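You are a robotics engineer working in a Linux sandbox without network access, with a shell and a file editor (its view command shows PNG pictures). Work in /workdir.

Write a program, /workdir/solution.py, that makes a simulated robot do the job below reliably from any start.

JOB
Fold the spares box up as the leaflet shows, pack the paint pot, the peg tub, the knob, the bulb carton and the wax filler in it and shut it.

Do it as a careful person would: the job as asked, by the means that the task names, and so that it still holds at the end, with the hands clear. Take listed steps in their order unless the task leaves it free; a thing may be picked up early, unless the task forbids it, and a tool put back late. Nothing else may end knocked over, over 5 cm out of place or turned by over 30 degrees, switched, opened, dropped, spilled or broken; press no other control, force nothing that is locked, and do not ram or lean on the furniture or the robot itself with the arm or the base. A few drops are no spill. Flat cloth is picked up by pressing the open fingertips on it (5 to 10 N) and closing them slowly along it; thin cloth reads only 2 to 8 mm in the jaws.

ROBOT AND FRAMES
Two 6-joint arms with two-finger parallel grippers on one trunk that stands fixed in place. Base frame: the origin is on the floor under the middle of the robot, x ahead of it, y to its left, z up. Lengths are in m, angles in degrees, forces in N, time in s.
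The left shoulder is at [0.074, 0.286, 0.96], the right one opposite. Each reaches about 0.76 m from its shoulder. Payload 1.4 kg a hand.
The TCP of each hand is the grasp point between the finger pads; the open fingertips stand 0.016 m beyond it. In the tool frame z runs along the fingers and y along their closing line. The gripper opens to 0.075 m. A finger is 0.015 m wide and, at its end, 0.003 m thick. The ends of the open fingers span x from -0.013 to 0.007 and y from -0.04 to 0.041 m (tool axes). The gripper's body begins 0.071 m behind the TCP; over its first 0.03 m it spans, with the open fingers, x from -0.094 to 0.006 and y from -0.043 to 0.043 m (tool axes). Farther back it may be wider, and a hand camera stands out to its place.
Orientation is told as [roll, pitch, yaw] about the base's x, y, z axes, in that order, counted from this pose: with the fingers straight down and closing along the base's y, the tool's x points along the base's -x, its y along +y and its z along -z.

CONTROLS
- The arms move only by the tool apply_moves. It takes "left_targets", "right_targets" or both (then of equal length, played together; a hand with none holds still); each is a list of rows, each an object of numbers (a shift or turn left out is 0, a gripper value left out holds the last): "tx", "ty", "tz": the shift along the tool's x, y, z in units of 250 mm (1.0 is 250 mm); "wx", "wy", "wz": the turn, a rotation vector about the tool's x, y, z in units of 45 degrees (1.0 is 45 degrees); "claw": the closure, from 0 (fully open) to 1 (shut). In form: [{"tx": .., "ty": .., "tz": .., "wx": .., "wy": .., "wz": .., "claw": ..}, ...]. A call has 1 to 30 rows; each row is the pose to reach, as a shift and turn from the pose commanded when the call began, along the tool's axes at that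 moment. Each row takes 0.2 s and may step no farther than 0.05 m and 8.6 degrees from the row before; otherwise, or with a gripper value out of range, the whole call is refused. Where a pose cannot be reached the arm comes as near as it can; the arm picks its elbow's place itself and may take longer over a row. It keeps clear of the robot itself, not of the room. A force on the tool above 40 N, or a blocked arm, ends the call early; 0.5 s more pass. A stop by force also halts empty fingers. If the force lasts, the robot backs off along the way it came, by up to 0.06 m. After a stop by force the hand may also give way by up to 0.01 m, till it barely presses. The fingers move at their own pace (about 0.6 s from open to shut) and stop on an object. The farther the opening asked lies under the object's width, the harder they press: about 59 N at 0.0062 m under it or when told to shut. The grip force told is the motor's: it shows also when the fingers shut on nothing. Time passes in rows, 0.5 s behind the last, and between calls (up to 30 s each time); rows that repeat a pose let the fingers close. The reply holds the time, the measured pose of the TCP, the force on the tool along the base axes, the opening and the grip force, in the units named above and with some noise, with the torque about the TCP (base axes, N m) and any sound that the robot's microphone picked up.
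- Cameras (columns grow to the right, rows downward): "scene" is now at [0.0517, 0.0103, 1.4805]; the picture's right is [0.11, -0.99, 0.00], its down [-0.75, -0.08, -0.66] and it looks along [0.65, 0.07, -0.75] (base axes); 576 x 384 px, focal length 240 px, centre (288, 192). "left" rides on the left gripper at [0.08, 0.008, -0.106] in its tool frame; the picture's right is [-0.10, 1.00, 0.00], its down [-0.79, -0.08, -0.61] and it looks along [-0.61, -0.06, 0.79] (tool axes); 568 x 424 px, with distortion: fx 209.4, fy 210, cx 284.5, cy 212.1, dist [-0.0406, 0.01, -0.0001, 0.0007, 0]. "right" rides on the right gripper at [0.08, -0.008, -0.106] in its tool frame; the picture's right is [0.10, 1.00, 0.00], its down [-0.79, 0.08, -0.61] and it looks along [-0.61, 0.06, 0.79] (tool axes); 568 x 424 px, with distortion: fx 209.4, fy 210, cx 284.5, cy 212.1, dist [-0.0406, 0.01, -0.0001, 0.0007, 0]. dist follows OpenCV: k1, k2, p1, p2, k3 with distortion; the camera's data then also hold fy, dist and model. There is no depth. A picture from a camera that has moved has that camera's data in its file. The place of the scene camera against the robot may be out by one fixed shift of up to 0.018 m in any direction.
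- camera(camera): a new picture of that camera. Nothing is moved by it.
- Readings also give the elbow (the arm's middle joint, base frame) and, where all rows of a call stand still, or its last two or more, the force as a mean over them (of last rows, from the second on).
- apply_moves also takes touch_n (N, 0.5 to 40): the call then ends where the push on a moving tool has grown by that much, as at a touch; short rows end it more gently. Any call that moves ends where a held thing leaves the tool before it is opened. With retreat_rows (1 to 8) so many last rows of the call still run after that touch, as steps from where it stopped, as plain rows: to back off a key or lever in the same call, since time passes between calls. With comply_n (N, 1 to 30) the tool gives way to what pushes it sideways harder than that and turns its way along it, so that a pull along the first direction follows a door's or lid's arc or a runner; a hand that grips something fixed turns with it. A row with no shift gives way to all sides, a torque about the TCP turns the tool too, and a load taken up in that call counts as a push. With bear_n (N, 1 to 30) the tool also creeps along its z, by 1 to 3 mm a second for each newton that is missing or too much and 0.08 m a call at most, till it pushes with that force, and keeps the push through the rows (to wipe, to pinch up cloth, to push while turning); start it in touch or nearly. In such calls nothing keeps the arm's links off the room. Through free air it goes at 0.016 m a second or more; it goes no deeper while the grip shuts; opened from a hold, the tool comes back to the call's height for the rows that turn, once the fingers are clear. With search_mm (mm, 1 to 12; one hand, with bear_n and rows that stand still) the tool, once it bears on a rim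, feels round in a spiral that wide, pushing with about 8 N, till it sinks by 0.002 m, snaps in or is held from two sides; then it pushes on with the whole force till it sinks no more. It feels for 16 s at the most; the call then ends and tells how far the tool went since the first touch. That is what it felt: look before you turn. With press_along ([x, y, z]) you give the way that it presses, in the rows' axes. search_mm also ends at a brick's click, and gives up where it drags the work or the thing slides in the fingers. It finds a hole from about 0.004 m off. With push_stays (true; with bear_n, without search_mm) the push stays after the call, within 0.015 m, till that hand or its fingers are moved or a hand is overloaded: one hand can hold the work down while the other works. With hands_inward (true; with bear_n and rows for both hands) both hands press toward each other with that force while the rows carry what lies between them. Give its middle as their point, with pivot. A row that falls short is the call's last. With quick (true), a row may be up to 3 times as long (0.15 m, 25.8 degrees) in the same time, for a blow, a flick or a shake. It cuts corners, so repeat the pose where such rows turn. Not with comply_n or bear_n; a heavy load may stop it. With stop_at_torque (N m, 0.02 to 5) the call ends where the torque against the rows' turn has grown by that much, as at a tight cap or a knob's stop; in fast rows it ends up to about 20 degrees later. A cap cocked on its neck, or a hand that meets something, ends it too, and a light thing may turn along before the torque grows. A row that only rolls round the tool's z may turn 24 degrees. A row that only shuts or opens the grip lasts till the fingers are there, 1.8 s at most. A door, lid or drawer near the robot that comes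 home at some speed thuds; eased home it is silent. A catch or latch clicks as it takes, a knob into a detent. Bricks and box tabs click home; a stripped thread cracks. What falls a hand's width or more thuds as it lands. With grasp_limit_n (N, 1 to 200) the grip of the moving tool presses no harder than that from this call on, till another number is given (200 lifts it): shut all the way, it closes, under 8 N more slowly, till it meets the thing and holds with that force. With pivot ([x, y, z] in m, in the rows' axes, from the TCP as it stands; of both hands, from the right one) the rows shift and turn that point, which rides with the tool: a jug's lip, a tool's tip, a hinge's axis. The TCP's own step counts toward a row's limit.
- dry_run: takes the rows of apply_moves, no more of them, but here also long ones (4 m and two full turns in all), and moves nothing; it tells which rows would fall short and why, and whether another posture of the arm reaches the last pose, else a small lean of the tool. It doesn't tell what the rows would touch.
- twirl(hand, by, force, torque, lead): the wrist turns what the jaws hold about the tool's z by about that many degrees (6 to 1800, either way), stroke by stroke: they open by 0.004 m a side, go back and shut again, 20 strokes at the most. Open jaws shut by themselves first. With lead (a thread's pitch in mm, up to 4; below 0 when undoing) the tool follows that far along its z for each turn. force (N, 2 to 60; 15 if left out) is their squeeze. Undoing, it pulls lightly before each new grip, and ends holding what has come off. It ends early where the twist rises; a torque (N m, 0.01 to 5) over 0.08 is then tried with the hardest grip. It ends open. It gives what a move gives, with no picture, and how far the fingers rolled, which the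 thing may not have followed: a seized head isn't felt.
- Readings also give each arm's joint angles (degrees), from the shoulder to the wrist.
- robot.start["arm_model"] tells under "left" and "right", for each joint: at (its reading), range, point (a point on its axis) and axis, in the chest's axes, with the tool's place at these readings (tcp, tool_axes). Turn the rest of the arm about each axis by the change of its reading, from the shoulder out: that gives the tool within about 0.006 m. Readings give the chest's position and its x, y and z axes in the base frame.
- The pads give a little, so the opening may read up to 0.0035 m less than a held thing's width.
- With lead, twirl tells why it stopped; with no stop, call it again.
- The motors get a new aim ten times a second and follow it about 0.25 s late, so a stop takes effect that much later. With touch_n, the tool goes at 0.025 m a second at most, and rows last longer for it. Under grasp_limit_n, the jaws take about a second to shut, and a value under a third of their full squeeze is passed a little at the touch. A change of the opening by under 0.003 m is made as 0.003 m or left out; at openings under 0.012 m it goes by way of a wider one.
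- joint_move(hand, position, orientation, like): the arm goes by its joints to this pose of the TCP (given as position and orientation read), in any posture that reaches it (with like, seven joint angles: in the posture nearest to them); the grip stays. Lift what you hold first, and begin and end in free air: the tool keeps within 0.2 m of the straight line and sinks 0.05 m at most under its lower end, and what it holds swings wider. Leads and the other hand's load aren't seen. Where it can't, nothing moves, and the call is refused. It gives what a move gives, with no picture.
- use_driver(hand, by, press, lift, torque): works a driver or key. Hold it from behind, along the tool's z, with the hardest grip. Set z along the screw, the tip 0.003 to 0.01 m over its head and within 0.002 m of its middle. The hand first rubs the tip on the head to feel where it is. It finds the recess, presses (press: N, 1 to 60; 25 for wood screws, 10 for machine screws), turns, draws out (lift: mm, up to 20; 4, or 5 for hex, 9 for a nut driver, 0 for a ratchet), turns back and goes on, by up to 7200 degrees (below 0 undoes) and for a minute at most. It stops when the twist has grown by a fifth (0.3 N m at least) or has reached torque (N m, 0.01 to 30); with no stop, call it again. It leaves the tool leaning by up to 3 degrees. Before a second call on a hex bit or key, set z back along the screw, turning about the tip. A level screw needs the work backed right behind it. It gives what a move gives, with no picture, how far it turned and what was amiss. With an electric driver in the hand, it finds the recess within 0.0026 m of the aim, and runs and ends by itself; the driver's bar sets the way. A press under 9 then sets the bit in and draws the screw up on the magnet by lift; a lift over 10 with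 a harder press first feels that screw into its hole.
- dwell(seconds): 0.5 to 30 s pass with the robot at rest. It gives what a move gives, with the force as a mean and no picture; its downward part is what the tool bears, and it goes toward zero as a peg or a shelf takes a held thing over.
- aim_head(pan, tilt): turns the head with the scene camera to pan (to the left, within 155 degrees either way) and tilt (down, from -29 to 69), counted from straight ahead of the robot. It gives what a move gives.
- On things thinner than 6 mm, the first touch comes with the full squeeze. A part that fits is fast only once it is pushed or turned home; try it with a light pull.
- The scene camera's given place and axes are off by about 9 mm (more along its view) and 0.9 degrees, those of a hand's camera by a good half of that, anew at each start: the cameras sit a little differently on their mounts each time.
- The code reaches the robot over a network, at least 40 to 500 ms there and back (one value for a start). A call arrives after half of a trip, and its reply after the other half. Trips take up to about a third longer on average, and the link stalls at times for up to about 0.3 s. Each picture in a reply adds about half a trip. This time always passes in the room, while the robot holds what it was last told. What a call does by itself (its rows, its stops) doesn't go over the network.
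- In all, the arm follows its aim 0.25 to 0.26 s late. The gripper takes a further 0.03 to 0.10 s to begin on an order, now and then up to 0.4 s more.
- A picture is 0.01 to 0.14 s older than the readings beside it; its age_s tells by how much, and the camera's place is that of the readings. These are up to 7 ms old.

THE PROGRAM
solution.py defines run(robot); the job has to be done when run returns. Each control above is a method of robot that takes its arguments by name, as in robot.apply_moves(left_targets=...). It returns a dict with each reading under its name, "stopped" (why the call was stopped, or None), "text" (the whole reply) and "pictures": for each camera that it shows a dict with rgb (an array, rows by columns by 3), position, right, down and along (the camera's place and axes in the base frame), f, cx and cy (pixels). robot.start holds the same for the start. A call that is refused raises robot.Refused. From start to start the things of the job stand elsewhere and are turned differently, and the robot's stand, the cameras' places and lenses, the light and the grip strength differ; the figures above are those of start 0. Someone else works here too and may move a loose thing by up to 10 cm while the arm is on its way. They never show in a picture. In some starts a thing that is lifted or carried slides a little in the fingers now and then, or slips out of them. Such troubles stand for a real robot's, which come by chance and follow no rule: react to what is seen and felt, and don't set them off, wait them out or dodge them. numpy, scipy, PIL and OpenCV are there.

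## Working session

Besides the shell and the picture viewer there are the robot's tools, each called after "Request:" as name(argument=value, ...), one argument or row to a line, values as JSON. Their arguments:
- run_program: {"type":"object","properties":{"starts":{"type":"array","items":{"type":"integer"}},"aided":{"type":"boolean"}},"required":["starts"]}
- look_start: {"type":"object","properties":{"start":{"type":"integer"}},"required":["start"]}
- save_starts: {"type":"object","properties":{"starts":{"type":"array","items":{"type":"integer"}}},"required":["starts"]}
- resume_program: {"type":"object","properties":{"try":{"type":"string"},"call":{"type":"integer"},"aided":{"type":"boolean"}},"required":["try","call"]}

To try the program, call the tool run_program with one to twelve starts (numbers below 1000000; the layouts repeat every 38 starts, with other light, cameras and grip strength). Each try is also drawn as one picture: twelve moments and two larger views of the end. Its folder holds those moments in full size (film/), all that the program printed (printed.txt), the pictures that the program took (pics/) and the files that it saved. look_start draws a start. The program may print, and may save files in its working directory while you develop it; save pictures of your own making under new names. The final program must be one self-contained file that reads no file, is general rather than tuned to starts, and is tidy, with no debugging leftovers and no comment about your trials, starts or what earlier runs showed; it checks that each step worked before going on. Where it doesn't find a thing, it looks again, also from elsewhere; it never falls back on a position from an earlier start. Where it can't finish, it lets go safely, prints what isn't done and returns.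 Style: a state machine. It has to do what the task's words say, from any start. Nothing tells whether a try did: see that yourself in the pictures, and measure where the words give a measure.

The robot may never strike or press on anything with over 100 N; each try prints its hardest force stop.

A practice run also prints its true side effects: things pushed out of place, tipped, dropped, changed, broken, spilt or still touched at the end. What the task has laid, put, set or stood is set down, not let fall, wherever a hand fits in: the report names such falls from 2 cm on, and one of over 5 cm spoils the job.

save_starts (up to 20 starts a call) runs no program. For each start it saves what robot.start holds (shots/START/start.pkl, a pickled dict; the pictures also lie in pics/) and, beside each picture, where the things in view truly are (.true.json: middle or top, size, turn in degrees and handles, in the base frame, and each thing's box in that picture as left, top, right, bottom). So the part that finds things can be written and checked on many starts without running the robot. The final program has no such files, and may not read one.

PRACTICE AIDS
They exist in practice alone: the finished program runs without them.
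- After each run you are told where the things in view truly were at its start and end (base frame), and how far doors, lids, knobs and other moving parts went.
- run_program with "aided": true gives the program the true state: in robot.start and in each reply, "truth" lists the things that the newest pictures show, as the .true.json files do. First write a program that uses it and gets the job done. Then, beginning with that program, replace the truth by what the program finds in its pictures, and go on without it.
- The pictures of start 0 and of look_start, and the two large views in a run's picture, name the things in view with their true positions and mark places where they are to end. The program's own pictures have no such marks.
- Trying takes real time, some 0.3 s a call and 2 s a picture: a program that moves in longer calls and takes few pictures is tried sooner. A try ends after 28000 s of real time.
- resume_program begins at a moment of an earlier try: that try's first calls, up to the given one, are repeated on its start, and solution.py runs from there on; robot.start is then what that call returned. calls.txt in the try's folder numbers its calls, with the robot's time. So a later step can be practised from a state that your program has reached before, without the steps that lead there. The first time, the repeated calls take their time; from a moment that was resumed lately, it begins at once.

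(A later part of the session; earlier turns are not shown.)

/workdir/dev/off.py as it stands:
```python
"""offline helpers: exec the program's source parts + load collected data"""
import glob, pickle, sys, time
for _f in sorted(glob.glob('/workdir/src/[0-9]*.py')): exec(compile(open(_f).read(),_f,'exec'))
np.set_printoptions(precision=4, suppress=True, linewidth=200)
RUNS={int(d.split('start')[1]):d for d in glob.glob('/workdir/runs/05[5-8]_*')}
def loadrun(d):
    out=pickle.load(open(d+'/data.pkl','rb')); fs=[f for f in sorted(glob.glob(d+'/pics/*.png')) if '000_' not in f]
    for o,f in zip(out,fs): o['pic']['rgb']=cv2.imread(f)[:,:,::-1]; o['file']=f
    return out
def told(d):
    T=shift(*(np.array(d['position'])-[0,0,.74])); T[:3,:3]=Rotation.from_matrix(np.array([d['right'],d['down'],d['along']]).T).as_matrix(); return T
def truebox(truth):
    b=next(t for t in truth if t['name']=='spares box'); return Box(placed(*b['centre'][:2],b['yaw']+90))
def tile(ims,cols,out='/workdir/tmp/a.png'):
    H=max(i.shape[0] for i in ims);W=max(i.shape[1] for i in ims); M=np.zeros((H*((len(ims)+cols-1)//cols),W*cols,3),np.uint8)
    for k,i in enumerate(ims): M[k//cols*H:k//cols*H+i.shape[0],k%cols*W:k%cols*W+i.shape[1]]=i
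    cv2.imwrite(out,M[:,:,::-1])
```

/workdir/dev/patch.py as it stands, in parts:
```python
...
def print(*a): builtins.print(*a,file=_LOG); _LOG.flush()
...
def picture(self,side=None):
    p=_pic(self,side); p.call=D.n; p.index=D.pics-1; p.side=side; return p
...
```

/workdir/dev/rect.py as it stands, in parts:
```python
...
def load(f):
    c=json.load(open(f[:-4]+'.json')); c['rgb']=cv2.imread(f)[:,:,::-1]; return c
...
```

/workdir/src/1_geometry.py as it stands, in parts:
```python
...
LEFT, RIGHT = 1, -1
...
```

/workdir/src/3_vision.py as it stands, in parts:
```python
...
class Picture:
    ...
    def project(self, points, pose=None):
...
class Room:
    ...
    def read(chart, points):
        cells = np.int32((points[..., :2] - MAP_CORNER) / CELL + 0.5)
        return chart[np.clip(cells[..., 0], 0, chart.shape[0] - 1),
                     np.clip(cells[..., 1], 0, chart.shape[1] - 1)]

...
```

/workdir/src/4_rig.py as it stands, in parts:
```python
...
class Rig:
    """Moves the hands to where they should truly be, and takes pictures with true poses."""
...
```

View /workdir/start0/pics/000_scene.png

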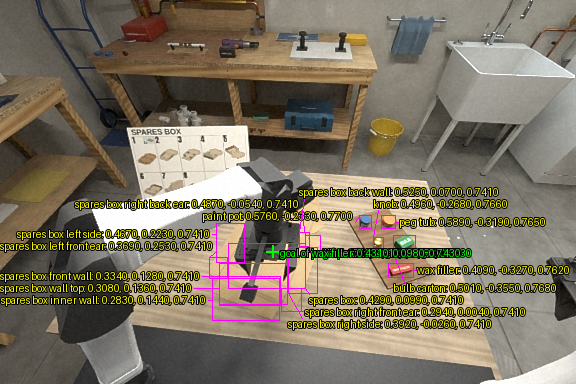

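```bash
cd /workdir; python3 - <<'E'
import json,glob
seen={}
for f in sorted(glob.glob('shots/*/pics/*.true.json')):
    d=json.load(open(f))
    for t in (d if isinstance(d,list) else d.get('things',d)):
        if t['name'] not in seen: seen[t['name']]=t
for k,t in seen.items():
    if 'lid' in k or 'leaflet' in k or 'inside' in k or 'board' in k or 'tray' in k: print({a:b for a,b in t.items() if a!='box'})
print(list(seen))
E
ls tmp/*.png | head -50; dev/lg 073 | tail -50
```

```text
{'name': 'spares box inside', 'top': [0.431, 0.098, 0.743], 'size': [0.186, 0.116], 'yaw': -107.0}
{'name': 'spares board', 'centre': [0.514, -0.111, 0.746], 'size': [0.17, 0.27, 0.012], 'yaw': -34.0, 'tilt': 0, 'foot_top_z': [0.74, 0.752]}
{'name': 'spares box right lid wing', 'centre': [0.474, 0.067, 0.741], 'handles': [[0.485, 0.054, 0.741]], 'moves': 'turns', 'axis': [-1.0, -0.01, 0.0], 'pivot': [0.471, 0.085, 0.741], 'now': 0.0, 'shut_open': [90.0, 0.0]}
{'name': 'spares box lid', 'centre': [0.469, 0.187, 0.741], 'moves': 'turns', 'axis': [0.01, -1.0, 0.0], 'pivot': [0.398, 0.186, 0.741], 'now': -0.0, 'shut_open': [90.0, 0.0]}
{'name': 'spares box left lid wing', 'centre': [0.342, 0.34, 0.741], 'handles': [[0.341, 0.357, 0.741]], 'moves': 'turns', 'axis': [0.73, 0.68, 0.0], 'pivot': [0.352, 0.325, 0.741], 'now': 0.0, 'shut_open': [90.0, 0.0]}
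['spares box', 'paint pot', 'spares box inside', 'peg tub', 'knob', 'bulb carton', 'wax filler', 'spares box right front ear', 'spares box wall top', 'spares box inner wall', 'spares box front wall', 'spares box right side', 'spares box left front ear', 'spares box right back ear', 'spares box back wall', 'spares box left side', 'spares board', 'spares box right lid wing', 'spares box lid', 'spares box left back ear', 'spares box left lid wing']
tmp/a.png
tmp/b.png
tmp/m0.png
tmp/m1.png
tmp/m2.png
tmp/m3.png
tmp/mosaic1.png
tmp/mosaic14.png
tmp/mosaic8.png
--- runs/073_start14
 inspect #539 (0.361 0.015 58.6) err -1 0 0.1  RFE=90(-4) TK=103 WT=79(-9) LBE=81 FW=90 IW=100(+4) RS=89 
  choose left lid wing room 28 [ 0.358  0.14  42.   ] 30 0 0.035
 inspect #551 (0.361 0.138 42.1) err 0 -1 -0.4  IW=100(-6) 
== left lid wing #551 t=680 (0.361 0.136 41.7) {'pitch': 30, 'lean': 0, 'along': 0.035}
 look #555 (0.361 0.137 41.8) err -2 -2 -0.4  IW=100(-6) 
 inspect #579 (0.369 0.149 41.8) err -3 -3 -0.2  LW=85(-3) TK=103(-7) IW=100(-8) 
  choose right lid wing room 16 [ 3.7e-01 -1.0e-02  3.0e+01] 38 0 0.035
 look #582 (0.369 0.149 41.6) err 1 -1 0.0  RFE=90(-5) 
 inspect #591 (0.370 -0.003 29.8) err -2 -0 0.2  RFE=90(-8) 
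== right lid wing #591 t=745 (0.369 -0.004 30.0) {'pitch': 38, 'lean': 0, 'along': 0.035}
 inspect #619 (0.372 0.004 29.6) err -2 0 0.0   
== back wall #619 t=790 (0.370 0.004 29.7) {'side': 1, 'pitch': 20, 'lean': 0, 'along': 0.04}
 look #623 (0.372 0.004 29.6) err -2 -1 -0.2  RFE=90(-7) RBE=81(+5) 
  #627 grip take:14 R lag[ 1  1 -1] g9 F[0 0 0]   
  #635 move raise_back:72 R lag[ 3  2 11] g9 F[ 0 -1  5] (0.375 0.004 28.6) tilt 2 LID=3 BW=11
  #641 push lever:87 L lag[  1  15 -18] g0 F[ 0  2 -1] (0.378 0.002 27.7) tilt 3 BW=15
  #643 push lever:87 L lag[  1  16 -19] g0 F[ 0  2 -3]  tilt 3 BW=19
  #645 push lever:87 L lag[  3  16 -20] g0 F[ 0  1 -4] (0.380 0.001 26.7) tilt 3 LID=6 BW=26
  #647 push lever:87 L lag[  7  17 -22] g0 F[ 0  2 -5]  tilt 3 LID=9 BW=28
  #649 push lever:87 L lag[  7  16 -19] g0 F[ 2  3 -4]  tilt 3 LBE=84 BW=37
  #651 push lever:87 L lag[  9  15 -17] g0 F[ 0  2 -4]  tilt 3 LID=6 BW=48
  #653 push lever:87 L lag[  9  13 -16] g0 F[ 0  3 -2]  tilt 3 LBE=87 BW=59
  #655 push lever:87 L lag[ 10  12 -15] g0 F[ 1  0 -5]  tilt 3 BW=74
  #657 push lever:87 L lag[11  5 -8] g0 F[ 1  2 -1]  tilt 3 LBE=89 BW=86
  #659 push lever:87 L lag[15  1 -3] g0 F[ 1  2 -2]  tilt 2 BW=90
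  #662 move raise_back:75 L lag[ 2  0 -1] g0 F[0 0 0]  tilt 1 LBE=85 BW=43 RBE=85
  #664 jaws let_go:22 R lag[3 0 5] g30 F[0 0 0]   BW=41
 inspect #671 (0.381 -0.000 27.2) err -4 -0 -0.4   
  choose room 28 [ 4.08e-01 -1.00e-02  1.80e+01] 1 25 45 0.08
  #681 jaws let_go:22 R lag[0 3 2] g25 F[0 0 0] (0.405 -0.006 18.8)  
 inspect #687 (0.405 -0.006 18.8) err -3 0 -0.1   
== lid #687 t=855 (0.403 -0.006 18.7) {'side': 1, 'pitch': 25, 'lean': 45, 'along': 0.08}
  #693 move take:13 R lag[20  3 24] g35 F[ 0 -5 11] (0.407 0.028 22.1)  
  #695 grip take:14 R lag[18  4 18] g1 F[ 1 -1  7] (0.408 0.035 21.5)  RS=92 RBE=88
Setback: the jaws read 1 mm where they should hold the card.
== give_up #695 t=864
Not done: lid.
END #695 t=864 cpu=17
```

View /workdir/runs/075_start14/film.png

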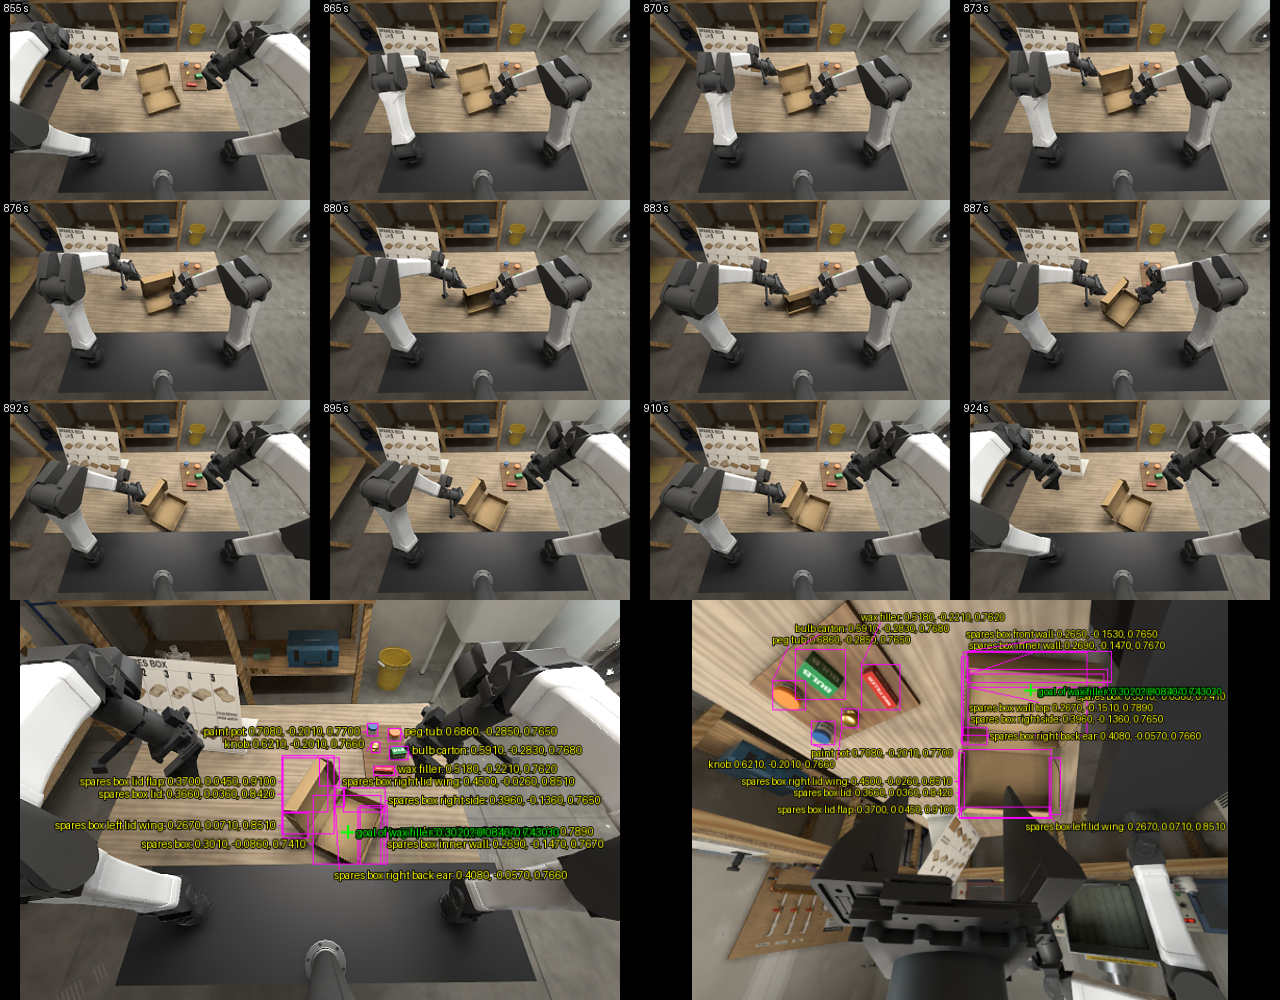

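```bash
cd /workdir; cat tmp/i4.py; cat dev/collect.py | head -50; cat tmp/p1.py; python3 - <<'E'
import json,glob,numpy as np
N=['paint pot','peg tub','knob','bulb carton','wax filler']
for k in range(38):
    T={}
    for f in sorted(glob.glob('shots/%d/pics/*.true.json'%k)):
        d=json.load(open(f))
        for t in (d if isinstance(d,list) else d.get('things',d)): T[t['name']]=t
    s=''
    for n in N:
        if n in T:
            c=np.array(T[n]['centre'][:2]); s+=' | %.2f %.2f R%.2f L%.2f'%(*c,np.linalg.norm(c-[.06,-.3]),np.linalg.norm(c-[.06,.3]))
            if n in N[3:]:
                v=c-[.06,-.3]; s+=' %d'%((T[n]['yaw']-np.degrees(np.arctan2(v[1],v[0]))+90)%180-90)
        else: s+=' | -'
    print(k,s)
E
```

```text
exec(open('dev/off.py').read())
rooms=pickle.load(open('tmp/rooms.pkl','rb')); errs=pickle.load(open('tmp/errs.pkl','rb'))
class Rb:
    def camera(s,camera): return {'pictures':{camera:s.pic}}
R={n:[] for n in SPARES}; H={n:[] for n in SPARES}; ims=[]
for k in sorted(RUNS):
    D=loadrun(RUNS[k]); o=D[0]; pic=Picture(o['pic'],told(o['pic'])); b=search_blank(pic)
    b2,poses,inf=fit_box(b,[pic],np.r_[.02,.02,4,[1e-3]*14],[(.012,.015)],(.02,.02,.01,.006,.003,.003)); pic.pose=poses[0]
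    T={t['name']:t for oo in D[1::-1] for t in oo['truth']}; G=b2.pose@inv(truebox(list(T.values())).pose)
    mid=MAP_POINTS[rooms[k][0]['board']].mean(0)
    def err(P,t):
        c=carry(G,np.array([t['centre']])-[0,0,.74])[0]; return [*(1e3*(P[:2,3]-c[:2])),wrap(place_of(P)[2]-t['yaw']-place_of(G)[2],180)]
    for n in SPARES:
        P,sc=fit_spare(n,[pic],mid,.17,.012); R[n].append([k,*err(P,T[n]),sc])
    rb=Rb(); rb.start=pickle.load(open(f'shots/{k}/start.pkl','rb')); rig=Rig(rb)
    for s in (1,-1): rig.arms[s].__dict__=errs[k][s]
    hs=[o for o in D if o['cam']=='right']; rb.pic=hs[0]['pic']; p=rig.picture(RIGHT); rig.colours[RIGHT]=p.card_colours(b2)
    if k in (1,8,14): continue
    for o in hs[-2:]:
        rb.pic=o['pic']; p=rig.picture(RIGHT); TT={t['name']:t for t in o['truth']}
        for n in SPARES:
            if n not in TT: continue
            c=carry(G,np.array([TT[n]['centre']])-[0,0,.74])[0]
            if not p.shows(p.project(c[None]),50)[0] or norm(c-rig.arms[RIGHT].true_pose(p.joints)[:3,3])>.15: continue
            P,sc=fit_spare(n,[p],c,.1,.012); H[n].append([k,*err(P,TT[n]),sc])
            if norm(H[n][-1][1:3])>7 or sc<.3:
                im=o['pic']['rgb'].copy(); cv2.polylines(im,[cv2.convexHull(np.int32(p.project(carry(P,SPARES[n][0]))))],True,(255,0,255),1); u,v=np.int32(p.project(c[None])[0])
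                ev=np.uint8(spare_evidence(p,n)*127+128)[...,None].repeat(3,2); ims.append(np.hstack([im[v-50:v+50,u-50:u+50],ev[v-50:v+50,u-50:u+50]])[::-1,::-1])
for X_ in (R,H):
  for n in SPARES:
    a=np.array(X_[n]); print(n,len(a),'mean',a[:,1:].mean(0).round(1),'sd',a[:,1:].std(0).round(1),'max',abs(a[:,1:4]).max(0).round(0),'minscore',np.sort(a[:,4])[:4].round(2))
tile(ims,7)
def run(robot, N=6):
    b = Bot(robot); b.strict=False
    L,Rr='left','right'; out=[]
    def cam(c):
        r=robot.camera(camera=c); p={k:v for k,v in r['pictures'][c].items() if k!='rgb'}
        out.append(dict(cam=c,pic=p,read={k:v for k,v in b.last.items() if k not in('pictures','text','truth')},truth=r.get('truth')))
    def face(h,x,y,z,pit=35): return np.array([x,y,z]),rot(EZ,np.degrees(np.arctan2(y-.3*SG[h],x-.06)))@rpy(0,-pit,0)
    park={h:face(h,0.27,0.45*SG[h],1.07) for h in HANDS}
    b.play({h:[(*face(h,max(b.cmd[h][0][0],.3),b.cmd[h][0][1],1.05,30),0),(*park[h],0)] for h in HANDS},step=0.045)
    for pan,tilt in ((0,62),(38,55)):
        b.last=robot.aim_head(pan=pan,tilt=tilt); cam('scene')
    T={t['name']:t for o in out for t in o['truth']}; F=Frame({'truth':list(T.values())})
    rng=np.random.default_rng(int(F.c[0]*1e4))
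    C=np.array([F.p(x,y,0) for x in(-.17,-.07,.07,.26) for y in(-.12,.12)])
    def ok(h,p,R):
        X=p+HP@R.T
        return margin(h,p,R)>5 and X[:,2].min()>0.82 and X[:,0].max()<0.52 and (X[:,1].max()<0.30 or X[:,2].min()>1.02 or X[:,0].max()<0.42 and X[:,1].max()<0.36)
    def line(h,A,B):
        w=Rot.from_matrix(A[1].T@B[1]).as_rotvec()
        return all(ok(h,A[0]+(B[0]-A[0])*t,A[1]@Rot.from_rotvec(w*t).as_matrix()) for t in np.linspace(0,1,12))
    for h in HANDS:
        mid=(np.array([0.36,0.15*SG[h],1.04]),rpy(0,-25,0)); seq(b,h,[mid],step=0.045); cam(h)
        n=0
        for it in range(20000):
            p=np.array([rng.uniform(.25,.52),rng.uniform(-.15,.28),rng.uniform(.84,.98)])
            R=rot(EX,rng.uniform(-50,50))@rot(EY,-rng.uniform(-10,45))@rpy(0,0,rng.uniform(-100,100))
            c=p+R@np.array([.08,0,-.106]); d=(C-c)@R; al=d@np.array([-.61,0,.79])
            u=d[:,1]/al; v=d@np.array([-.79,0,-.61])/al
            if ((al>0)&(abs(u)<1.25)&(abs(v)<.95)).sum()<7 or not ok(h,p,R) or not line(h,b.cmd[h],(p,R)): continue
            b.play({h:[(p,R,0)]*2},step=0.045); cam(h); n+=1
            if n>=N and line(h,b.cmd[h],mid): break
        seq(b,h,[mid],step=0.045)
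        if h==Rr:
            for nm in rng.permutation(['paint pot','peg tub','knob','bulb carton','wax filler'])[:2]:
                if nm not in T: continue
                c=np.array(T[nm]['centre']); pit=next(q for q in range(10,70,5) if margin(h,*face(h,c[0],c[1],0.775,q))>4 and margin(h,*hi(up(face(h,c[0],c[1],0.775,q),0.05),0.05))>4)
                P=hi(up(face(h,c[0],c[1],0.775,pit),0.05),0.05)
                b.play({h:[(*face(h,0.4,-0.15,0.98,30),0),(*P,0),(*P,0)]},step=0.045); cam(h)
            seq(b,h,[face(h,0.4,-0.15,0.98,30)],step=0.045)
        seq(b,h,[park[h]],step=0.045)
    b.last=robot.aim_head(pan=0,tilt=62); cam('scene')
    pickle.dump(out,open('data.pkl','wb'))
exec(open('dev/off.py').read())
rooms=pickle.load(open('tmp/rooms.pkl','rb')); errs=pickle.load(open('tmp/errs.pkl','rb'))
AFTER={'left side':{'left side':79},'right side':{'right side':79},'front wall':{'front wall':40},'inner wall':{'front wall':90,'wall top':80,'inner wall':100,'left side':89,'right side':89},'back wall':{'back wall':42},'lid flap':{'lid flap':104}}
SH={'left side':'LS','right side':'RS','left front ear':'LFE','right front ear':'RFE','left back ear':'LBE','right back ear':'RBE','front wall':'FW','inner wall':'IW','back wall':'BW','lid flap':'TK','left lid wing':'LW','right lid wing':'RW'}
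class Rg: camera_seats=Rig(type("R",(),dict(start=pickle.load(open("shots/0/start.pkl","rb"))))).camera_seats
def setup(k):
    rig=Rg(); rig.arms={s:Arm(s) for s in (1,-1)}
    for s in (1,-1): rig.arms[s].__dict__=errs[k][s]
    room=Room.__new__(Room); room.__dict__=rooms[k][0]; return Planner(rig,room),Box(rooms[k][1])
def plan(k,steps=9,verbose=False):
    pl,box=setup(k); job=Job.__new__(Job); job.planner=pl; job.do=Rg(); out='%d: '%k
    for step in LEAFLET[:steps]:
        job.to_fold=list(step)
        while job.to_fold:
            job.do.box=box; room,place,style,n=job.best_fold(pl.places_for(box)); ok=''
            try:
                for it in range(4):
                    if distance_between(place,place_of(box.pose))<.003: break
                    box=box.changed(pose=placed(*pl.slide_hold(box,pl.slide_path(box,place))[-1][-1]))
            except Setback as e: ok='!'+str(e)[:12]
            if verbose: out+='\n %s %d %s %s %s'%(SH[n],round(room*1e3),np.int32(place*[100,100,1]),list((style or {}).values()),ok)
            elif room<.012 or ok: out+='%s %d%s, '%(SH[n],round(room*1e3),ok)
            box=box.changed(AFTER.get(n,{n:82}),placed(*place)); job.to_fold.remove(n)
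    return out
if __name__=='__main__':
    from multiprocessing import Pool
    ks=[int(a) for a in sys.argv[1:] if a.isdigit()] or range(38); st=[int(a[1:]) for a in sys.argv[1:] if a[0]=='s']
    with Pool(2) as p: print('\n'.join(p.starmap(plan,[(k,st[0] if st else 9,'v' in sys.argv) for k in ks],1)))
0  | 0.58 -0.23 R0.52 L0.74 | 0.59 -0.32 R0.53 L0.81 | 0.50 -0.27 R0.44 L0.72 | 0.50 -0.35 R0.44 L0.79 -51 | 0.41 -0.33 R0.35 L0.72 -67
1  | 0.53 -0.01 R0.55 L0.56 | 0.59 -0.08 R0.57 L0.65 | 0.48 -0.08 R0.47 L0.57 | 0.53 -0.15 R0.50 L0.66 -43 | 0.44 -0.18 R0.40 L0.61 -56
2  | 0.75 -0.27 R0.69 L0.89 | 0.68 -0.32 R0.62 L0.87 | 0.68 -0.21 R0.63 L0.81 | 0.60 -0.26 R0.55 L0.78 52 | 0.59 -0.16 R0.55 L0.70 29
3  | 0.46 -0.10 R0.45 L0.56 | 0.54 -0.06 R0.54 L0.61 | 0.51 -0.17 R0.47 L0.65 | 0.60 -0.14 R0.56 L0.70 26 | 0.59 -0.24 R0.53 L0.75 23
4  | 0.70 -0.30 R0.64 L0.88 | 0.62 -0.33 R0.56 L0.85 | 0.65 -0.23 R0.59 L0.79 | 0.57 -0.26 R0.51 L0.75 41 | 0.57 -0.16 R0.53 L0.69 17
5  | 0.54 -0.09 R0.52 L0.62 | 0.60 -0.03 R0.61 L0.64 | 0.62 -0.14 R0.58 L0.71 | 0.68 -0.08 R0.66 L0.73 48 | 0.72 -0.17 R0.67 L0.81 44
6  | 0.67 -0.22 R0.61 L0.80 | 0.66 -0.31 R0.60 L0.86 | 0.58 -0.24 R0.53 L0.75 | 0.57 -0.32 R0.51 L0.80 -69 | 0.48 -0.28 R0.43 L0.72 -88
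7  | 0.45 -0.38 R0.40 L0.78 | 0.38 -0.42 R0.34 L0.78 | 0.40 -0.31 R0.34 L0.70 | 0.32 -0.34 R0.26 L0.69 58 | 0.31 -0.25 R0.26 L0.60 24
8  | 0.60 -0.06 R0.59 L0.65 | 0.63 -0.14 R0.59 L0.72 | 0.53 -0.11 R0.51 L0.62 | 0.56 -0.19 R0.51 L0.70 -57 | 0.46 -0.19 R0.41 L0.63 -73
9  | 0.49 -0.14 R0.46 L0.61 | 0.50 -0.05 R0.50 L0.56 | 0.57 -0.12 R0.54 L0.67 | 0.59 -0.04 R0.59 L0.63 80 | 0.67 -0.09 R0.65 L0.72 74
10  | 0.62 -0.08 R0.61 L0.68 | 0.60 -0.16 R0.55 L0.71 | 0.54 -0.07 R0.53 L0.61 | 0.50 -0.15 R0.47 L0.63 75 | 0.43 -0.09 R0.43 L0.54 51
11  | 0.50 -0.09 R0.49 L0.59 | 0.55 -0.16 R0.51 L0.67 | 0.45 -0.16 R0.41 L0.60 | 0.50 -0.23 R0.44 L0.69 -36 | 0.40 -0.26 R0.35 L0.65 -48
12  | 0.64 -0.12 R0.61 L0.72 | 0.57 -0.17 R0.52 L0.69 | 0.57 -0.07 R0.57 L0.63 | 0.50 -0.11 R0.48 L0.60 32 | 0.48 -0.01 R0.51 L0.53 8
13  | 0.55 -0.18 R0.50 L0.69 | 0.60 -0.25 R0.54 L0.77 | 0.50 -0.25 R0.44 L0.70 | 0.54 -0.33 R0.48 L0.79 -25 | 0.45 -0.35 R0.39 L0.76 -34
14  | 0.71 -0.20 R0.66 L0.82 | 0.69 -0.28 R0.63 L0.86 | 0.62 -0.20 R0.57 L0.75 | 0.59 -0.28 R0.53 L0.79 -83 | 0.52 -0.22 R0.46 L0.69 75
15  | 0.47 -0.27 R0.41 L0.70 | 0.54 -0.21 R0.49 L0.70 | 0.54 -0.32 R0.48 L0.79 | 0.62 -0.27 R0.56 L0.80 58 | 0.64 -0.36 R0.58 L0.88 54
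16  | 0.39 -0.35 R0.34 L0.73 | 0.41 -0.27 R0.36 L0.67 | 0.48 -0.35 R0.42 L0.77 | 0.51 -0.27 R0.45 L0.72 -86 | 0.58 -0.33 R0.52 L0.82 88
17  | 0.48 -0.21 R0.43 L0.67 | 0.56 -0.25 R0.50 L0.74 | 0.47 -0.30 R0.41 L0.73 | 0.55 -0.34 R0.49 L0.81 5 | 0.48 -0.41 R0.43 L0.82 2
18  | 0.49 -0.12 R0.46 L0.60 | 0.57 -0.09 R0.55 L0.64 | 0.54 -0.19 R0.49 L0.69 | 0.62 -0.17 R0.58 L0.73 30 | 0.62 -0.26 R0.56 L0.79 27
19  | 0.50 -0.00 R0.53 L0.53 | 0.58 -0.01 R0.60 L0.61 | 0.51 -0.09 R0.50 L0.60 | 0.60 -0.10 R0.57 L0.67 -1 | 0.55 -0.18 R0.51 L0.69 -7
20  | 0.48 -0.11 R0.46 L0.59 | 0.47 -0.02 R0.49 L0.52 | 0.56 -0.07 R0.55 L0.62 | 0.55 0.01 R0.58 L0.57 88 | 0.65 -0.01 R0.65 L0.67 82
21  | 0.52 -0.15 R0.48 L0.64 | 0.60 -0.16 R0.56 L0.71 | 0.53 -0.24 R0.47 L0.71 | 0.61 -0.26 R0.55 L0.78 9 | 0.56 -0.34 R0.50 L0.81 5
22  | 0.47 -0.17 R0.43 L0.63 | 0.46 -0.09 R0.46 L0.56 | 0.55 -0.14 R0.52 L0.66 | 0.55 -0.05 R0.55 L0.61 -86 | 0.64 -0.08 R0.62 L0.70 86
23  | 0.40 -0.22 R0.34 L0.62 | 0.48 -0.22 R0.43 L0.67 | 0.41 -0.31 R0.35 L0.70 | 0.50 -0.32 R0.44 L0.76 23 | 0.46 -0.40 R0.41 L0.81 22
24  | 0.52 -0.29 R0.46 L0.75 | 0.47 -0.22 R0.42 L0.67 | 0.58 -0.23 R0.52 L0.74 | 0.54 -0.15 R0.50 L0.66 -51 | 0.63 -0.14 R0.60 L0.72 -62
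25  | 0.64 -0.21 R0.59 L0.78 | 0.61 -0.29 R0.55 L0.81 | 0.56 -0.20 R0.50 L0.71 | 0.52 -0.28 R0.46 L0.74 89 | 0.45 -0.21 R0.40 L0.65 66
26  | 0.53 -0.11 R0.51 L0.62 | 0.58 -0.03 R0.59 L0.62 | 0.62 -0.14 R0.58 L0.71 | 0.67 -0.07 R0.65 L0.71 57 | 0.72 -0.15 R0.68 L0.80 52
27  | 0.46 -0.17 R0.42 L0.62 | 0.54 -0.13 R0.51 L0.64 | 0.52 -0.23 R0.46 L0.70 | 0.60 -0.20 R0.55 L0.74 40 | 0.60 -0.30 R0.54 L0.81 37
28  | 0.54 -0.07 R0.54 L0.60 | 0.60 -0.13 R0.57 L0.69 | 0.50 -0.14 R0.47 L0.62 | 0.56 -0.21 R0.50 L0.71 -31 | 0.47 -0.24 R0.41 L0.68 -42
29  | 0.62 -0.33 R0.56 L0.84 | 0.55 -0.36 R0.49 L0.82 | 0.57 -0.26 R0.51 L0.76 | 0.49 -0.29 R0.43 L0.73 45 | 0.49 -0.19 R0.44 L0.65 19
30  | 0.47 -0.06 R0.48 L0.55 | 0.47 0.02 R0.52 L0.50 | 0.56 -0.04 R0.56 L0.60 | 0.56 0.05 R0.61 L0.56 79 | 0.65 0.01 R0.67 L0.66 73
31  | 0.53 -0.23 R0.48 L0.71 | 0.49 -0.31 R0.43 L0.74 | 0.45 -0.21 R0.40 L0.64 | 0.40 -0.28 R0.34 L0.67 82 | 0.34 -0.21 R0.30 L0.58 53
32  | 0.52 -0.39 R0.47 L0.83 | 0.46 -0.32 R0.40 L0.74 | 0.57 -0.31 R0.51 L0.80 | 0.52 -0.24 R0.46 L0.71 -32 | 0.61 -0.22 R0.55 L0.75 -46
33  | 0.46 -0.06 R0.47 L0.54 | 0.51 0.01 R0.55 L0.53 | 0.55 -0.09 R0.53 L0.62 | 0.60 -0.02 R0.61 L0.62 53 | 0.65 -0.10 R0.62 L0.71 48
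34  | 0.56 -0.06 R0.55 L0.62 | 0.59 -0.14 R0.56 L0.69 | 0.49 -0.12 R0.47 L0.60 | 0.52 -0.20 R0.47 L0.68 -55 | 0.42 -0.20 R0.38 L0.62 -71
35  | 0.58 -0.36 R0.53 L0.84 | 0.51 -0.41 R0.46 L0.84 | 0.51 -0.30 R0.45 L0.75 | 0.44 -0.35 R0.38 L0.75 65 | 0.42 -0.25 R0.37 L0.66 38
36  | 0.65 -0.18 R0.61 L0.76 | 0.58 -0.14 R0.54 L0.68 | 0.68 -0.10 R0.65 L0.73 | 0.60 -0.04 R0.60 L0.64 -32 | 0.68 0.01 R0.70 L0.69 -46
37  | 0.48 -0.30 R0.42 L0.73 | 0.41 -0.36 R0.35 L0.74 | 0.41 -0.25 R0.35 L0.65 | 0.33 -0.30 R0.27 L0.66 60 | 0.31 -0.21 R0.27 L0.56 27
```

```bash
cd /workdir; cat dev/off.py; time OMP_NUM_THREADS=1 python3 tmp/i4.py
```

```text
"""offline helpers: exec the program's source parts + load collected data"""
import glob, pickle, sys, time
for _f in sorted(glob.glob('/workdir/src/[0-9]*.py')): exec(compile(open(_f).read(),_f,'exec'))
np.set_printoptions(precision=4, suppress=True, linewidth=200)
RUNS={int(d.split('start')[1]):d for d in glob.glob('/workdir/runs/05[5-8]_*')}
def loadrun(d):
    out=pickle.load(open(d+'/data.pkl','rb')); fs=[f for f in sorted(glob.glob(d+'/pics/*.png')) if '000_' not in f]
    for o,f in zip(out,fs): o['pic']['rgb']=cv2.imread(f)[:,:,::-1]; o['file']=f
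    return out
def told(d):
    T=shift(*(np.array(d['position'])-[0,0,.74])); T[:3,:3]=Rotation.from_matrix(np.array([d['right'],d['down'],d['along']]).T).as_matrix(); return T
def truebox(truth):
    b=next(t for t in truth if t['name']=='spares box'); return Box(placed(*b['centre'][:2],b['yaw']+90))
def tile(ims,cols,out='/workdir/tmp/a.png'):
    H=max(i.shape[0] for i in ims);W=max(i.shape[1] for i in ims); M=np.zeros((H*((len(ims)+cols-1)//cols),W*cols,3),np.uint8)
    for k,i in enumerate(ims): M[k//cols*H:k//cols*H+i.shape[0],k%cols*W:k%cols*W+i.shape[1]]=i
    cv2.imwrite(out,M[:,:,::-1])
paint pot 38 mean [ 6.9 -4.4  2.8  0.4] sd [ 3.9  2.6 56.6  0.1] max [15. 11. 89.] minscore [0.25 0.26 0.27 0.3 ]
peg tub 38 mean [ 3.2 -2.8 -7.4  0.8] sd [ 3.4  2.8 51.6  0.2] max [10.  9. 88.] minscore [-0.37  0.23  0.73  0.74]
knob 38 mean [ 1.8 -2.9 -2.3  0.9] sd [ 2.2  1.3 49.   0.1] max [ 6.  7. 89.] minscore [0.44 0.68 0.75 0.83]
bulb carton 38 mean [ 4.3 -3.6  0.7  0.7] sd [2.7 1.8 5.1 0.1] max [ 9.  8. 15.] minscore [0.64 0.66 0.66 0.66]
wax filler 38 mean [ 3.  -3.5  0.2  1. ] sd [3.2 2.  2.9 0.1] max [13.  8.  7.] minscore [0.75 0.8  0.83 0.85]
paint pot 28 mean [ 5.1  2.  -0.8  0.5] sd [10.3  4.7 53.   0.2] max [28. 18. 85.] minscore [-0.13  0.14  0.21  0.31]
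peg tub 49 mean [  1.5   1.3 -10.3   0.7] sd [ 6.5  3.1 47.6  0.1] max [20.  7. 87.] minscore [0.28 0.36 0.38 0.52]
knob 49 mean [ 5.2  2.8 -3.4  0.9] sd [19.4 12.4 49.7  0.1] max [95. 64. 87.] minscore [0.49 0.69 0.7  0.7 ]
bulb carton 52 mean [0.8 0.2 1.1 0.7] sd [ 4.9  3.7 13.   0.1] max [16. 13. 83.] minscore [0.36 0.36 0.49 0.52]
wax filler 29 mean [ 1.   0.9 -0.2  0.9] sd [6.  3.  1.7 0.2] max [24.  9.  4.] minscore [0.33 0.51 0.62 0.69]
real	0m34.640s
user	0m33.528s
sys	0m0.566s
```

View /workdir/tmp/a.png

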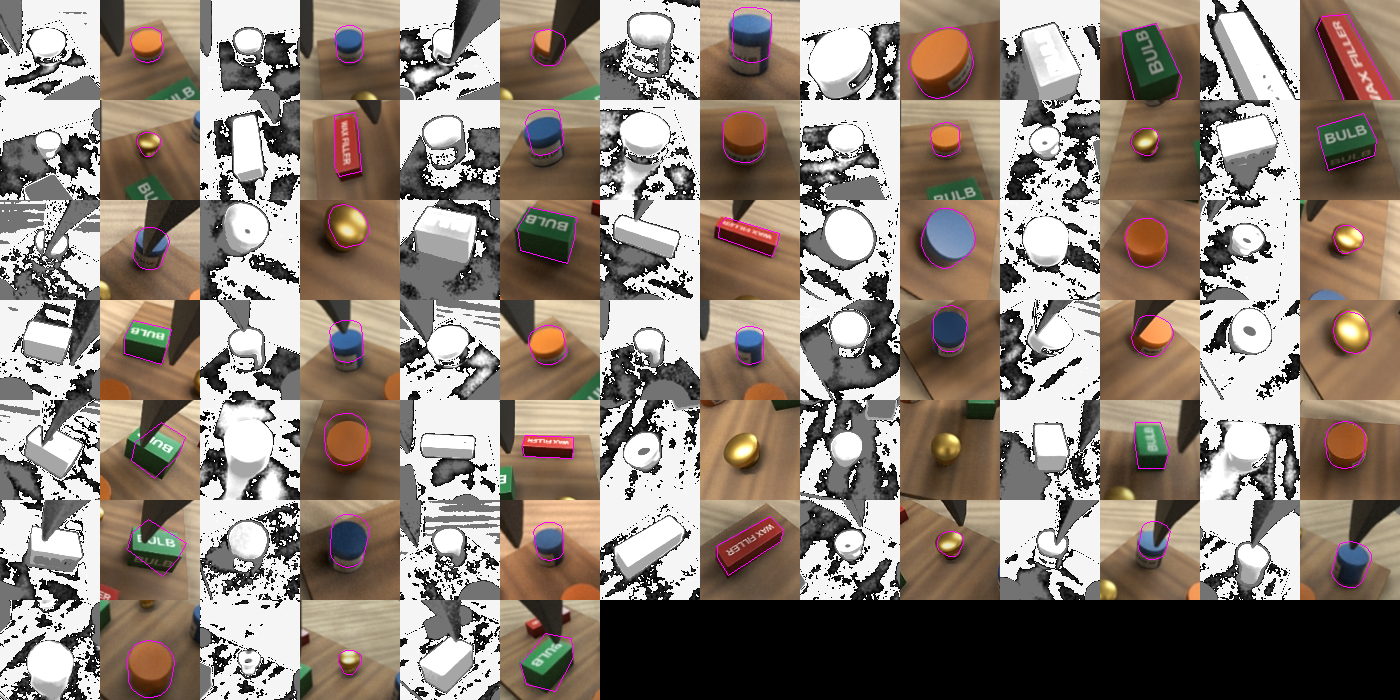

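```bash
cd /workdir; python3 - <<'E'
exec(open('dev/off.py').read())
errs=pickle.load(open('tmp/errs.pkl','rb'))
class Rb:
    def camera(s,camera): return {'pictures':{camera:s.pic}}
ims=[]
for k in (5,7,20,24):
    D=loadrun(RUNS[k]); rb=Rb(); rb.start=pickle.load(open(f'shots/{k}/start.pkl','rb')); rig=Rig(rb)
    for s in (1,-1): rig.arms[s].__dict__=errs[k][s]
    o=[o for o in D if o['cam']=='right'][-1]; rb.pic=o['pic']; p=rig.picture(RIGHT); im=o['pic']['rgb'].copy()
    F=np.array([[.007,0,.002],[-.01,0,.002],[.007,.005,.002],[-.01,.005,.002],[.009,-.001,-.085],[.009,.026,-.085],[-.08,0,-.085],[-.08,.02,-.085]])
    for w in (1,-1):
        px=p.project((F+[0,.0375,0])*[1,w,1],rig.camera_seats[RIGHT]@rig.arms[RIGHT].mount); cv2.polylines(im,[cv2.convexHull(np.int32(px))],True,(255,0,255),1)
    ims.append(im)
tile(ims,2)
E
```

```text
(no output)
```

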